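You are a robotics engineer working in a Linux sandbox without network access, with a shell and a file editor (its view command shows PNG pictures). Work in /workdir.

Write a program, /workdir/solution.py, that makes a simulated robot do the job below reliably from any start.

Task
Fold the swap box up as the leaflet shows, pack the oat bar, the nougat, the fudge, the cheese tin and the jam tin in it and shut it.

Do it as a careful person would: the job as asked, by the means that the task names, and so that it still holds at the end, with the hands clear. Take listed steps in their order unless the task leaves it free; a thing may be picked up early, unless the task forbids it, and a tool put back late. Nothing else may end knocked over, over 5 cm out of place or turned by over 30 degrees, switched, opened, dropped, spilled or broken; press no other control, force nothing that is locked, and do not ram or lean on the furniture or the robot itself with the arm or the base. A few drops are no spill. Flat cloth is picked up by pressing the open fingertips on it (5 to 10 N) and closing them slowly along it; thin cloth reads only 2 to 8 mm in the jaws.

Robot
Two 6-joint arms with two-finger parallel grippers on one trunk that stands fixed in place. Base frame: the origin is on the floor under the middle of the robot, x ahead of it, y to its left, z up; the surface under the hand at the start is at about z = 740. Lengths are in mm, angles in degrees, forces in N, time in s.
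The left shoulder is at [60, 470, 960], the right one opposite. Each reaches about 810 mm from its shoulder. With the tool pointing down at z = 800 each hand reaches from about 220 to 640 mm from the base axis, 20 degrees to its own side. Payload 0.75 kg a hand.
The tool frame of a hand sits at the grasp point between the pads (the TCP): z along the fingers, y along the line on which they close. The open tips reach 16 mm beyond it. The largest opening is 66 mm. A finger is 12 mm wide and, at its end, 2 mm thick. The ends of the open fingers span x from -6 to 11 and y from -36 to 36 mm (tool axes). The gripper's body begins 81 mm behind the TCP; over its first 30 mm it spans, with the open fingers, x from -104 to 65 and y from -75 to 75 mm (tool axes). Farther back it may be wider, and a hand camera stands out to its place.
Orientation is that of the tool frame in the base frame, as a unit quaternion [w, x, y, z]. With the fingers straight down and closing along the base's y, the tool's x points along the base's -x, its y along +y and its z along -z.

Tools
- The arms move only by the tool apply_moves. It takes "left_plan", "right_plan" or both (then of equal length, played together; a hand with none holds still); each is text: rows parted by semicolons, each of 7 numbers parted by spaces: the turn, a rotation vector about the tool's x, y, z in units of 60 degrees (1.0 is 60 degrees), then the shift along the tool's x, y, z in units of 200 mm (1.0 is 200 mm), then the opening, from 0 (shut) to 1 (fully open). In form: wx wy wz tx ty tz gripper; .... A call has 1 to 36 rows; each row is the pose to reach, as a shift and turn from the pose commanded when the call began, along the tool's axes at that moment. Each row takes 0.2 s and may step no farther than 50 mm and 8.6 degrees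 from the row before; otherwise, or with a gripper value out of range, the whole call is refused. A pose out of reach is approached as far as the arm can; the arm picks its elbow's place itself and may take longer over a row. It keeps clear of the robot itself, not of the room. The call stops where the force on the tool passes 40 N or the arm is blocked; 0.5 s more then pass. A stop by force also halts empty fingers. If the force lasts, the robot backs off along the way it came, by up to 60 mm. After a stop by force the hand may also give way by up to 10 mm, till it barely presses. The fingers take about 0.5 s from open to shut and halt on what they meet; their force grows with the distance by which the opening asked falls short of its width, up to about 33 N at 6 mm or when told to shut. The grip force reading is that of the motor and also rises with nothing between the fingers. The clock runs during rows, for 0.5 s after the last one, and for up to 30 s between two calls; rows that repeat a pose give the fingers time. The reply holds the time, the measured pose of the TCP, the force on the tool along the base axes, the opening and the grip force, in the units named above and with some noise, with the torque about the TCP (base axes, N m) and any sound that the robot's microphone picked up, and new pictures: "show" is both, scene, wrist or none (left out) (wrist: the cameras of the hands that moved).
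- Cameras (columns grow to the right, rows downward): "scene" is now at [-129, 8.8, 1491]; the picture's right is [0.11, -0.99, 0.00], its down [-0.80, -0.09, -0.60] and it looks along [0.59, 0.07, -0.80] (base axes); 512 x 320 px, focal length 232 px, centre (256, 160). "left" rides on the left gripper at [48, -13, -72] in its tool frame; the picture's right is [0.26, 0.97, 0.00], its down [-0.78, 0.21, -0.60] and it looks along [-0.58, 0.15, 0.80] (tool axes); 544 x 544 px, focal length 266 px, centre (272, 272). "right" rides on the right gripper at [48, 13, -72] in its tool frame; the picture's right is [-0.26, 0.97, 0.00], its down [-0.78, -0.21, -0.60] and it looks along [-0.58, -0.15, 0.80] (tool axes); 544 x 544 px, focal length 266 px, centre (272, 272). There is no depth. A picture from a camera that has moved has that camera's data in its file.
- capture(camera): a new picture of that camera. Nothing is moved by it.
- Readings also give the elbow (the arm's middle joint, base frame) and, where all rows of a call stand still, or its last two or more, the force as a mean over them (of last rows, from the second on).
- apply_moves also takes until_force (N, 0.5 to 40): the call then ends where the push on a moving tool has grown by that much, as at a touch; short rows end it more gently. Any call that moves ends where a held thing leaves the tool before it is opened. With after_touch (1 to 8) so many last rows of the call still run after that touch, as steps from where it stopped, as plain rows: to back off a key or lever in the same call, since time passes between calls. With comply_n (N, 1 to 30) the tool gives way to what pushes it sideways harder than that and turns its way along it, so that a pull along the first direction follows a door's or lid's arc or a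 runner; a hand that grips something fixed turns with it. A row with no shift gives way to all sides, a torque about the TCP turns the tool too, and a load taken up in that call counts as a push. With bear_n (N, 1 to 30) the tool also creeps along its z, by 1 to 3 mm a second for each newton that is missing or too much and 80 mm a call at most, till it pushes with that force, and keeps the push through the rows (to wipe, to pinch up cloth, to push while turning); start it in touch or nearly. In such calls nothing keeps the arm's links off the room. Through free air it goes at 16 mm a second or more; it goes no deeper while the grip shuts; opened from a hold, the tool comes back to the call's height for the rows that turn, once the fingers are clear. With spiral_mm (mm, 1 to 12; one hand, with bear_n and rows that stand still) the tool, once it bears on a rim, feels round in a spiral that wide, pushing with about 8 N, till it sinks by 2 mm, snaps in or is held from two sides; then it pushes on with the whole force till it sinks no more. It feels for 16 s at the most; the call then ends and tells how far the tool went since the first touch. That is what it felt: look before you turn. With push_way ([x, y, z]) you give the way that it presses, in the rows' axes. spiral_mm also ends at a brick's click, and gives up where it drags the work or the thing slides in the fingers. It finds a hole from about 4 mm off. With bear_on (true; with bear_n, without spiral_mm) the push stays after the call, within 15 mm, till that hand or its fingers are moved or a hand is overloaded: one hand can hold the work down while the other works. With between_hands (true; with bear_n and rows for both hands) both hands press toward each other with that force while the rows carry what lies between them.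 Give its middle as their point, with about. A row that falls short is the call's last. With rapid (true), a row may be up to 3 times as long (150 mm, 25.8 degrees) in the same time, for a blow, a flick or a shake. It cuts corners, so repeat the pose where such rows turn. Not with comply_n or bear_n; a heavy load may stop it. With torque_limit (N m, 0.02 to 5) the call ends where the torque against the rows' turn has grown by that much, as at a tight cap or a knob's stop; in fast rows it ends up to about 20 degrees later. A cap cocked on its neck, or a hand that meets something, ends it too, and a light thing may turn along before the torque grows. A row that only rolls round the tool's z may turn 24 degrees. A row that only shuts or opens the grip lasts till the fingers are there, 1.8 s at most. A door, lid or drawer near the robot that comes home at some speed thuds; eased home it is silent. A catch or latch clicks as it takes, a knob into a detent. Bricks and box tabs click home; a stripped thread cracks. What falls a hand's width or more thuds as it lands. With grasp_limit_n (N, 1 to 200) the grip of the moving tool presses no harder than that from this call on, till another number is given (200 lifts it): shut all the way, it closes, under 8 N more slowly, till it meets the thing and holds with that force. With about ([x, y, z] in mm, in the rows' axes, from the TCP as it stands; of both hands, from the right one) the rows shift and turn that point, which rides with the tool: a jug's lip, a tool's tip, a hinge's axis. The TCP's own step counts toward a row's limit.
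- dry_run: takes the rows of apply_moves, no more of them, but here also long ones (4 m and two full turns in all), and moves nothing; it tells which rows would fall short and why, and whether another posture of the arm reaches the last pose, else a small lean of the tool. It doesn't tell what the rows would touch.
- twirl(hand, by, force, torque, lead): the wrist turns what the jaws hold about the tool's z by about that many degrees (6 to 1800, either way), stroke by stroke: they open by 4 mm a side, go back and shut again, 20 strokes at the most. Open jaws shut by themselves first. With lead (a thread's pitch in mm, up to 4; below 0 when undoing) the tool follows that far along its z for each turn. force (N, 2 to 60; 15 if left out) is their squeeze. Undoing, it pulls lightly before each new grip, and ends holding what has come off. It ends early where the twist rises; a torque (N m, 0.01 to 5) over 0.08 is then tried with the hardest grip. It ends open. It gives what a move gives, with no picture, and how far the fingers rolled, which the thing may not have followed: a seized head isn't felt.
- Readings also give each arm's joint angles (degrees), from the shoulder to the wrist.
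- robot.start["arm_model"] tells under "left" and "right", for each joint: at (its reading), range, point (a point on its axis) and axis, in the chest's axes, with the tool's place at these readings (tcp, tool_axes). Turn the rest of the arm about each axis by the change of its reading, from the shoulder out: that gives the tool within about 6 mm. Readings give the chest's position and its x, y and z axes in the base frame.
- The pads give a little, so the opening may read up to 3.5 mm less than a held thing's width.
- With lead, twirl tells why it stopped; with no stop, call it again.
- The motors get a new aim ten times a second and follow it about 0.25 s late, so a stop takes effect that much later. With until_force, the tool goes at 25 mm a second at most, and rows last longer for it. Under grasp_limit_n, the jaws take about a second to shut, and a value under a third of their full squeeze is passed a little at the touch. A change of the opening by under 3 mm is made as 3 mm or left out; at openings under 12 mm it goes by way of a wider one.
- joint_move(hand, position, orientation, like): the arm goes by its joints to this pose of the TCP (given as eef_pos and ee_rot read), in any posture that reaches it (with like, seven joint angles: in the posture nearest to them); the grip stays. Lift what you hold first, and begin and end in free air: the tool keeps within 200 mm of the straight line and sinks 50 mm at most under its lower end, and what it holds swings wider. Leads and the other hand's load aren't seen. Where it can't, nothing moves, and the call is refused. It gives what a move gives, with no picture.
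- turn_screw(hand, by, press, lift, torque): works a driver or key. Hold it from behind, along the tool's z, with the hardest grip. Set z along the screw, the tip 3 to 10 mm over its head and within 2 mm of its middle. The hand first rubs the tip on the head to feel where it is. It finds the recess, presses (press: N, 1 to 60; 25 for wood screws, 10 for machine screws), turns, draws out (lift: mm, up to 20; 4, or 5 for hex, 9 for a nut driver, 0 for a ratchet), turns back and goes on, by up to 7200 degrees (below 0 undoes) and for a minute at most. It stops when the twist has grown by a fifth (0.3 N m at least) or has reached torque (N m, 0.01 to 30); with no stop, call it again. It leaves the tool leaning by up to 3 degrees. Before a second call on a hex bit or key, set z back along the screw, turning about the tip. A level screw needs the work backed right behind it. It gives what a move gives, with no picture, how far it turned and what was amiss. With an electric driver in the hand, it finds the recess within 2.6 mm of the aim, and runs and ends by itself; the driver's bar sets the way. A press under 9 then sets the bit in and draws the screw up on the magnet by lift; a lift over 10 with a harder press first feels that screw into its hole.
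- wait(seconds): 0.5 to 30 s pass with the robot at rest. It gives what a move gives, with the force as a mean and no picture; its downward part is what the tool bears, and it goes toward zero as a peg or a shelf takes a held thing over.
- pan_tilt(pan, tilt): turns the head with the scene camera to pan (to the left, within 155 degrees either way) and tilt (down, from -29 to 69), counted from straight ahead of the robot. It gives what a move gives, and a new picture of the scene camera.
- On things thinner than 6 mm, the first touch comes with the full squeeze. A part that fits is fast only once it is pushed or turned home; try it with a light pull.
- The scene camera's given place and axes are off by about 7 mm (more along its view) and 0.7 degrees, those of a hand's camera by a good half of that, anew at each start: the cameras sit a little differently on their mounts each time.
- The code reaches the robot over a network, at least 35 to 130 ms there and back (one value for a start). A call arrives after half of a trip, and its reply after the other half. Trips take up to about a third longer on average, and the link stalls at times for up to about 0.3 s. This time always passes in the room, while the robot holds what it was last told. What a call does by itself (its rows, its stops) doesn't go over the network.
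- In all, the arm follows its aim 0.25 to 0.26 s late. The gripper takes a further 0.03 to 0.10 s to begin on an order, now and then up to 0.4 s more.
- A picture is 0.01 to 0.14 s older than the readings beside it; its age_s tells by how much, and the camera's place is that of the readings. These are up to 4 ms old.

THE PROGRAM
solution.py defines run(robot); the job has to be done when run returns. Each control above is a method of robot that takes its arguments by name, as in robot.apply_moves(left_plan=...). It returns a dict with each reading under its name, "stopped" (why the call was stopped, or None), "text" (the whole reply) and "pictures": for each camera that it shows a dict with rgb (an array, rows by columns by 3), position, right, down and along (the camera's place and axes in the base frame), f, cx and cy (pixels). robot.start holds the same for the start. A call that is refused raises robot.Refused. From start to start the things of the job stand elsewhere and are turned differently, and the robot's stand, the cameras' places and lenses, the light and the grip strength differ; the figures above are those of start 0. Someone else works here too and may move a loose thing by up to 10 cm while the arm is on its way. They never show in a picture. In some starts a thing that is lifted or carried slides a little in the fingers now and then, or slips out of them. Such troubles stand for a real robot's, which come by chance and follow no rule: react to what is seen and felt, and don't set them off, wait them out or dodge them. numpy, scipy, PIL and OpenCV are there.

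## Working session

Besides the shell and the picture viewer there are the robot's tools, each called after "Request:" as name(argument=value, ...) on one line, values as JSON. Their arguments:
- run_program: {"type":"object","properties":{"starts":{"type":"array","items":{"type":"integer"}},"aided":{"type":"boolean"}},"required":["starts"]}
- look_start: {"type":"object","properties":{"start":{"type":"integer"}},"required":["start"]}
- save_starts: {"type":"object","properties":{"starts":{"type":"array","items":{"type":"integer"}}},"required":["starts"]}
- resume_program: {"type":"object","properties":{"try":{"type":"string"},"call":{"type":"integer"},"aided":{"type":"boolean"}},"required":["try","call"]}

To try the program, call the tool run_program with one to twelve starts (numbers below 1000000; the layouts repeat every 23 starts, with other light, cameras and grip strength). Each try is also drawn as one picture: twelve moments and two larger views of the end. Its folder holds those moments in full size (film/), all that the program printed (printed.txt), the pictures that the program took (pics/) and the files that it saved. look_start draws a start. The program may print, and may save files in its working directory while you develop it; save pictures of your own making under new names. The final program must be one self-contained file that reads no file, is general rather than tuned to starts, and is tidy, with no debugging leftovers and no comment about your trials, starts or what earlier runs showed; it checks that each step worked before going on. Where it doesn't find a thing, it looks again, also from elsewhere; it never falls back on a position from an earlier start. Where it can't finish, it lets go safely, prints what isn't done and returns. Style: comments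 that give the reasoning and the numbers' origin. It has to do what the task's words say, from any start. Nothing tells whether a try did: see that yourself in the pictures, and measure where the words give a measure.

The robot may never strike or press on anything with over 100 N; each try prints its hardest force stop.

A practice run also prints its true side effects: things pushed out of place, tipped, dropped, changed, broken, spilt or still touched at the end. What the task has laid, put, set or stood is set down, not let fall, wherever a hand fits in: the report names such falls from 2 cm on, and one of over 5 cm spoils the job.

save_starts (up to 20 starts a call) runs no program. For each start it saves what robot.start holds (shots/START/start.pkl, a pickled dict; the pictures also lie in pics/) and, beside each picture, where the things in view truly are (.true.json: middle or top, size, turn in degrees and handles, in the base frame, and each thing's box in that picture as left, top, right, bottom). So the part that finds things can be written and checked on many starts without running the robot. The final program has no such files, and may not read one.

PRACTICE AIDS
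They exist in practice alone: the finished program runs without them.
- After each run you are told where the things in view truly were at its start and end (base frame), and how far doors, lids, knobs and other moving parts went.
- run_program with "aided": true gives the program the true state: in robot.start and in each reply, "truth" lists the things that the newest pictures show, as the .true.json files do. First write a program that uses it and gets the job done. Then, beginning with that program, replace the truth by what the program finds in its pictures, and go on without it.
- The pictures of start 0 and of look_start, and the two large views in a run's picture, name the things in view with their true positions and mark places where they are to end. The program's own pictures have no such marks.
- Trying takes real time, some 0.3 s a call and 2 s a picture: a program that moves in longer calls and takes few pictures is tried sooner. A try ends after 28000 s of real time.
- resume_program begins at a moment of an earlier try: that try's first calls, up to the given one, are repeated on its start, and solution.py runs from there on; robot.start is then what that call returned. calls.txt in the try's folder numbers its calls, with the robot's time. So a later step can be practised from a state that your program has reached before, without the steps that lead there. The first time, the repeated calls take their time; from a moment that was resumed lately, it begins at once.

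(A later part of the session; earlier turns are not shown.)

```bash
cd /workdir; ls; wc -l src/*.py
```

```text
__pycache__
arm.py
build.sh
chain.py
cn.py
ctl.py
ev.py
eye.py
fake.py
fake2.py
final.py
fit.py
full.py
geo.py
hist.py
it0.py
it1.py
it2.py
job.py
lg.sh
lib.py
lidchain.py
lidh.py
model.py
mont.py
old
opt.py
pics
resume.txt
runs
shots
solution.py
src
start0
vis.py
vl.py
   98 src/dev.py
  423 src/p1.py
  553 src/p2.py
  315 src/p3.py
  639 src/p4.py
 2028 total
```

```bash
cd /workdir; cat src/p1.py
```

```text
"""Fold the swap box as the leaflet shows, pack the five things in it and shut it.

The program has three parts:
  * Arm moves a soft arm accurately, by allowing for its friction and its give.
  * View, fit and measure lay a jointed model of the box over the pictures. The
    flat blank also serves as the target on which arms and cameras are calibrated.
  * Job does the leaflet's steps. Each is a loop: look, act, look whether it worked.

Lengths are in mm, angles in degrees and forces in N.
"""
import re
from collections import namedtuple
from functools import partial
from itertools import product

import cv2
import numpy as np
from scipy.spatial.transform import Rotation

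X, Y, Z = np.eye(3)
TABLE = 740.0


class Trouble(Exception):
    """A move or a look has failed: the hands have to back off and look again."""


# ------------------------------------------------------------------- geometry

def sin(angle):
    return np.sin(np.radians(angle))


def cos(angle):
    return np.cos(np.radians(angle))


def bearing(x, y):
    return np.degrees(np.arctan2(y, x))


def norm(v):
    return np.linalg.norm(v, axis=-1)


def unit(v):
    return np.asarray(v, float) / norm(v)


def level(v):
    """The horizontal part of a vector."""
    return v * (X + Y)


def turned(vector):
    """The matrix of a rotation vector."""
    return cv2.Rodrigues(np.radians(np.array(vector, float)))[0]


def turn_of(matrix):
    """The rotation vector of a matrix."""
    return Rotation.from_matrix(matrix).as_rotvec(degrees=True)


def frame(fingers, jaws):
    """Tool axes from the way the fingers point and the line on which they close."""
    z = unit(fingers)
    y = unit(jaws - z * (jaws @ z))
    return np.c_[np.cross(y, z), y, z]


def leaning(tilt, heading, roll=0):
    """Tool axes with the fingertips leading by tilt toward heading.

    At roll 0 the jaws are level and the hand's bulky side (-x) is on top.
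    """
    ahead = turned(Z * heading)[:, 0]
    axes = frame(ahead * sin(tilt) - Z * cos(tilt), np.cross(Z, ahead))
    return axes @ turned(Z * roll)


# The TCP's place, the tool's axes and the opening. None leaves a part as it is.
Pose = namedtuple("Pose", "p R w", defaults=(None, None, None))
STAY = Pose()
OPEN = 66.0
TIP = 16.0      # from the TCP to the fingertips


def tip_at(point, axes, opening=0, finger=0):
    """The pose with one fingertip (1 or -1, by the tool's y) or their middle at point."""
    return Pose(point - axes @ [0, finger * opening / 2, TIP], axes, opening)


def moved(pose, shift):
    return pose._replace(p=pose.p + shift)


def between(a, b, step, turn):
    """Even steps from pose a to pose b. An order to shut is given at once."""
    swing = turn_of(a.R.T @ b.R)
    count = max(1, int(np.ceil(max(norm(b.p - a.p) / step, norm(swing) / turn))))
    return [Pose(a.p + (b.p - a.p) * k, a.R @ turned(swing * k),
                 a.w + (b.w - a.w) * k if b.w > 0 else 0)
            for k in np.arange(1, count + 1) / count]


# ------------------------------------------------------------------- the arms

# From robot.start["arm_model"]. The joints are counted as waist, shoulder, elbow,
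# forearm roll, wrist pitch and tool roll.
SIDE = {"left": 1, "right": -1}
SHOULDER = {hand: np.array([60.0, 470.0 * side, 960.0]) for hand, side in SIDE.items()}
UPPER_ARM, FOREARM, HAND = 305.94, 300.0, 200.0
CRANK = 11.31       # the elbow sits this far off the upper arm's zero line
LOWEST = np.array([-175, -104, 2, -175, -105, -175])
HIGHEST = np.array([175, 70, 178, 175, 126, 175])
# N m per radian, measured as the give of the tool under a known push.
STIFFNESS = np.array([60.0, 400, 400, 90, 150, 60])
# The front top edge (x, z) of the robot's own deck, as dry_run reports it.
DECK = (175.0, 833.0)


def chain(hand, q):
    """The joints' points and axes, the TCP and the tool's axes at joint angles q."""
    waist = turned(Z * q[0])
    upper = waist @ [sin(q[1] + CRANK), 0, cos(q[1] + CRANK)]
    elbow = SHOULDER[hand] + upper * UPPER_ARM
    fore = waist @ turned(Y * (q[1] + q[2] - 90))
    wrist = elbow + fore[:, 0] * FOREARM
    rolled = fore @ turned(X * q[3])
    end = rolled @ turned(Y * q[4]) @ turned(X * q[5])
    R = np.c_[-end[:, 2], end[:, 1], end[:, 0]]
    points = np.array([SHOULDER[hand]] * 2 + [elbow] + [wrist] * 3)
    axes = np.array([Z, waist[:, 1], waist[:, 1], fore[:, 0], rolled[:, 1], R[:, 2]])
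    return points, axes, wrist + R[:, 2] * HAND, R


def forward(hand, q):
    return chain(hand, q)[2:]


def jacobian(hand, q):
    """The TCP's shift (m) and turn (radians) for a radian of each joint."""
    points, axes, p, _ = chain(hand, q)
    return np.c_[np.cross(axes, p - points) / 1000, axes].T


def inverse(hand, p, R, near=None):
    """Joint angles with the elbow up and the wrist nearest to near, or None."""
    w = p - R[:, 2] * HAND - SHOULDER[hand]
    out, span = np.hypot(*w[:2]), norm(w)
    if not 60 < span < UPPER_ARM + FOREARM - 0.5:
        return None
    corner = (UPPER_ARM ** 2 + span ** 2 - FOREARM ** 2) / (2 * UPPER_ARM * span)
    upper = bearing(out, w[2]) + np.degrees(np.arccos(corner))
    fore = bearing(out - UPPER_ARM * cos(upper), w[2] - UPPER_ARM * sin(upper))
    waist, shoulder = bearing(*w[:2]), 90 - upper - CRANK
    end = (turned(Z * waist) @ turned(-Y * fore)).T @ np.c_[R[:, 2], R[:, 1], -R[:, 0]]
    wrist = Rotation.from_matrix(end).as_euler("XYX", degrees=True)
    if near is not None:
        both = np.array([wrist, wrist * [1, -1, 1] + [180, 0, 180]])
        both += 360 * np.round((near[3:] - both) / 360) * [1, 0, 1]
        wrist = both[np.abs(both - near[3:]).sum(1).argmin()]
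    return np.r_[waist, shoulder, 90 - shoulder - fore, wrist]


def spheres(hand, pose):
    """Middles and radii of spheres that cover fingers (the first ten), hand and forearm."""
    camera = -13 * SIDE[hand]
    rows = [(0, side * (pose.w / 2 + r * 0.45), z, r) for side in (-1, 1)
            for z, r in ((11, 5), (-3, 9), (-22, 15), (-45, 20), (-68, 18))]
    rows += [(0, y, -93, 16) for y in range(-60, 61, 20)]               # finger rail
    rows += [(0, 0, z, 36) for z in (-125, -150, -185, -215)]           # motors
    rows += [(-83, 0, -122, 29), (-52, 0, -135, 22)]                    # bulky side
    rows += [(52, camera, -80, 15), (30, camera, -85, 10)]              # camera
    rows = np.array(rows, float)
    middles, radii = pose.p + rows[:, :3] @ pose.R.T, rows[:, 3]
    q = inverse(hand, pose.p, pose.R)
    if q is None:
        return middles, radii
    elbow, wrist = chain(hand, q)[0][2:4]
    return np.r_[middles, np.linspace(wrist, elbow, 7)[1:]], np.r_[radii, [28] * 6]


def trailing(q, way, press):
    """How far each joint comes to rest beyond its command, by friction and sag.

    way is 1 for a joint that last turned up and -1 for one that turned down. The
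    figures are measured in free air. Those of shoulder and elbow grow with the
    weight that they carry, and a downward press of 22 N takes that weight off.
    """
    upper, fore = sin(q[1] + CRANK), sin(q[1] + q[2])
    up = np.array([-0.13, 0.2 + 0.1 * upper, -0.04, -0.23, -0.24, -0.23])
    down = np.array([0.12, 0.07 + 1.38 * upper + 1.13 * fore, 0.07 + 0.9 * fore,
                     0.23, 0.27, 0.25])
    down[1:3] = up[1:3] + (down - up)[1:3] * np.clip(1 - press / 22, 0, 1)
    return (up + down) / 2 + (up - down) / 2 * way


class Link:
    """The calls to the robot, its newest readings and the clicks that it has heard."""

    def __init__(self, robot):
        self.robot = robot
        self.last = robot.start
        self.clicks = 0

    def call(self, name, **arguments):
        try:
            self.last = getattr(self.robot, name)(**arguments)
        except self.robot.Refused as refusal:
            raise Trouble(f"{name} was refused: {refusal}") from None
        self.clicks += self.last["text"].count("click")
        return self.last

    def picture(self, camera):
        return self.robot.capture(camera=camera)["pictures"][camera]


class Arm:
    """One arm, moved in calibrated coordinates.

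    want is where the tool should be and load the force that it should exert there.
    command is what the robot has been told in order to bring that about.
    """

    def __init__(self, link, hand, lens):
        self.link, self.hand, self.lens = link, hand, lens
        self.other = None
        self.way = np.zeros(6)
        self.carrying = False
        self.reset()

    def reset(self):
        """After a stop the robot takes the measured pose for the commanded one."""
        self.want, self.command = self.pose, self.reading
        self.load = np.zeros(3)

    @property
    def reading(self):
        last = self.link.last
        axes = Rotation.from_quat(np.roll(last[f"{self.hand}_ee_rot"], -1)).as_matrix()
        return Pose(np.array(last[f"{self.hand}_eef_pos"], float), axes,
                    min(OPEN, last[f"{self.hand}_grip_width"]))

    @property
    def q(self):
        """The joint angles, worked out from the pose, which is read more finely."""
        side = -SIDE[self.hand]
        read = np.delete(self.link.last[f"{self.hand}_joint angles"], 2)
        q = inverse(self.hand, *self.reading[:2], read * [side, 1, 1, side, 1, side])
        return read * [side, 1, 1, side, 1, side] if q is None else q

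    @property
    def pose(self):
        p, R = forward(self.hand, self.q + self.lens.errors[:6])
        return Pose(p + self.lens.errors[6:9], R, self.reading.w)

    @property
    def pressing(self):
        return self.load[2] < -1

    def tip(self, finger=0):
        p, R, w = self.pose
        return p + R @ [0, finger * w / 2, TIP]

    def joints(self, pose, near=None):
        """The joint readings that put the tool at pose, or None."""
        offsets, shift = self.lens.errors[:6], self.lens.errors[6:9]
        q = inverse(self.hand, pose.p - shift, pose.R,
                    None if near is None else near + offsets)
        return None if q is None else q - offsets

    def gap(self, path):
        """The least room between this arm on a path and the other one."""
        theirs, sizes = spheres(self.other.hand, self.other.pose)
        return min((norm(mine[:, None] - theirs) - radii[:, None] - sizes).min()
                   for mine, radii in (spheres(self.hand, pose) for pose in path))

    def room(self, path):
        """The least margin on a path, in degrees or mm. Below 0 it can't be followed.

        A joint needs 8 degrees to its stops for the offsets that go adds. The robot
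        keeps about 14 mm between the hand and its deck, and judges by its readings.
        """
        q, least = None, np.inf
        for pose in path:
            q = self.joints(pose, q)
            if q is None:
                return -np.inf
            middles, radii = spheres(self.hand, Pose(*forward(self.hand, q), pose.w))
            deck = norm(np.maximum(middles[:, [0, 2]] - DECK, 0)) - radii
            least = min(least, *(q - LOWEST - 8), *(HIGHEST - q - 8), deck.min() - 14)
        return least

    def go(self, *poses, step=30, turn=7, load=None, **options):
        """Move through poses, at step mm and turn degrees a row, exerting load."""
        path = [self.want]
        for pose in poses or [STAY]:
            parts = (old if new is None else new for old, new in zip(path[-1], pose))
            path += between(path[-1], Pose(*parts), step, turn)
        load = self.load if load is None else load + np.zeros(3)
        # A sudden change of load would swing the arm into the 40 N stop.
        ramp = 3 if np.abs(load - self.load).max() > 3 else 1
        path = path[1:] + [path[-1]] * (ramp + 1 - len(path))
        if self.gap(path) < min(0, self.gap([self.want]) - 2):
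            raise Trouble("the hands would meet")

        q, way = self.joints(self.want, self.q), self.way
        rows, creep = [self.command], 0
        for i, pose in enumerate(path):
            before, q = q, self.joints(pose, q)
            if q is None or before is None:
                raise Trouble("a pose is out of reach")
            # A joint's friction has changed sides after 0.15 degrees of travel.
            way = np.clip(way + (q - before) / 0.15, -1, 1)
            force = self.load + (load - self.load) * min(1, (i + 1) / ramp)
            p, R = self._aim(q, way, force)
            if "bear_n" in options:     # the robot then sees to the height itself
                creep = p[2] - self._aim(q, way, np.r_[force[:2], self.load[2]])[0][2]
            rows += between(rows[-1], Pose(p - Z * creep, R, pose.w), 48, 8.4)
        self.want, self.load, self.way = path[-1], load, way
        self._send(rows[1:], options)
        if "bear_n" in options:
            self.command = moved(self.command, Z * creep)
            self.take_height()

    def _aim(self, q, way, force):
        """The command under which the arm rests at q and exerts force."""
        give = np.degrees(jacobian(self.hand, q)[:3].T @ force / STIFFNESS)
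        return forward(self.hand, q - trailing(q, way, -force[2]) + give)

    def _send(self, rows, options):
        while rows:
            p, R, _ = self.command
            part = rows[:36]
            table = [np.r_[turn_of(R.T @ row.R) / 60, R.T @ (row.p - p) / 200,
                           np.clip(row.w / OPEN, 0, 1)] for row in part]
            options[f"{self.hand}_plan"] = ";".join(
                " ".join(f"{value:.5f}" for value in row) for row in table)
            if "bear_n" in options:
                options["push_way"] = list(R.T @ -Z)
            reply = self.link.call("apply_moves", **options)
            count = self._rows_done(reply) or len(part)
            self.command, rows = part[count - 1], rows[count:]
            if reply["stopped"]:
                # Take up the path again, and the other hand's press, which a stop ends.
                self.command = self.reading._replace(w=self.command.w)
                rows = between(self.command, part[count - 1], 20, 5) + rows
                press = -self.other.load[2]
                self.other.reset()
                if press > 1:
                    self.other.bear(press, settle=3, bear_on=True)

    def _rows_done(self, reply):
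        """The row at which a call has ended for a harmless reason, if it has."""
        text = reply["text"]
        if not reply["stopped"]:
            if "out of reach" not in text:
                return None
            short = re.search(r"row (\d+):.*?short by ([\d.]+) mm and ([\d.]+) deg", text)
            if short and float(short[2]) < 4 and float(short[3]) < 7:
                return int(short[1])
        elif "held thing left" in text and not self.carrying:
            # Card that springs out of the jaws is reported like a dropped thing.
            return int(re.search(r"stopped in row (\d+)", text)[1])
        self.reset()
        self.other.reset()
        raise Trouble(reply["stopped"] or "a pose is out of reach")

    def take_height(self):
        """Go on from the height at which the tool has come to rest."""
        shift = Z * (self.pose.p[2] - self.want.p[2])
        self.want, self.command = moved(self.want, shift), moved(self.command, shift)

    def by(self, shift, **options):
        self.go(Pose(self.want.p + shift), **options)

    def grip(self, opening, force=200, **options):
        """Set the opening, and give the fingers the time to get there."""
        self.go(Pose(w=opening), STAY, STAY, grasp_limit_n=force, **options)

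    def bear(self, press, *poses, side=0, settle=6, **options):
        """Press down with a known force, and push sideways with side."""
        self.go(*poses, *[STAY] * settle, load=side - Z * press, bear_n=press, **options)

    def land(self, press=4):
        """Creep down until the tool rests on something."""
        for settle in (9, 4, 4, 4, 4):
            height = self.pose.p[2]
            self.bear(press, settle=settle)
            if abs(self.pose.p[2] - height) < 0.3:
                return

    def drive(self, *poses, within=4, most=25, **options):
        """Go, then lean on what resists, with up to most N, until the tool is there."""
        self.go(*poses, **options)
        for _ in range(3):
            short = self.want.p - self.pose.p
            if norm(short) < within:
                return
            J = jacobian(self.hand, self.q)[:3]
            force = self.load + 0.7 * np.linalg.solve(J / STIFFNESS @ J.T, short / 1000)
            self.go(load=force * min(1, most / norm(force)))

    def jump(self, pose):
        """Go through free air by the joints, so that the wrist can't wind up."""
        start, end = self.joints(self.want, self.q), self.joints(pose)
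        if start is None or end is None:
            raise Trouble("a pose is out of reach")
        count = int(np.abs(end - start).max() / 15) + 1
        floor, path = min(pose.p[2], self.want.p[2]), []
        for q in np.linspace(start, end, count + 1)[1:]:
            p, R = forward(self.hand, q + self.lens.errors[:6])
            p = p + self.lens.errors[6:9]
            path.append(Pose(np.r_[p[:2], max(p[2], floor)], R, pose.w))
        self.go(*path, step=45, turn=8, load=0)
        # Nothing is touched here, so what is missing is an error in command. Up to
        # 2 degrees of it are the wrist's own friction.
        slip = self.pose.R @ self.want.R.T
        slip = slip if norm(turn_of(slip)) > 2 else np.eye(3)
        p, R, w = self.command
        self.command = Pose(p + self.pose.p - self.want.p, slip @ R, w)
```

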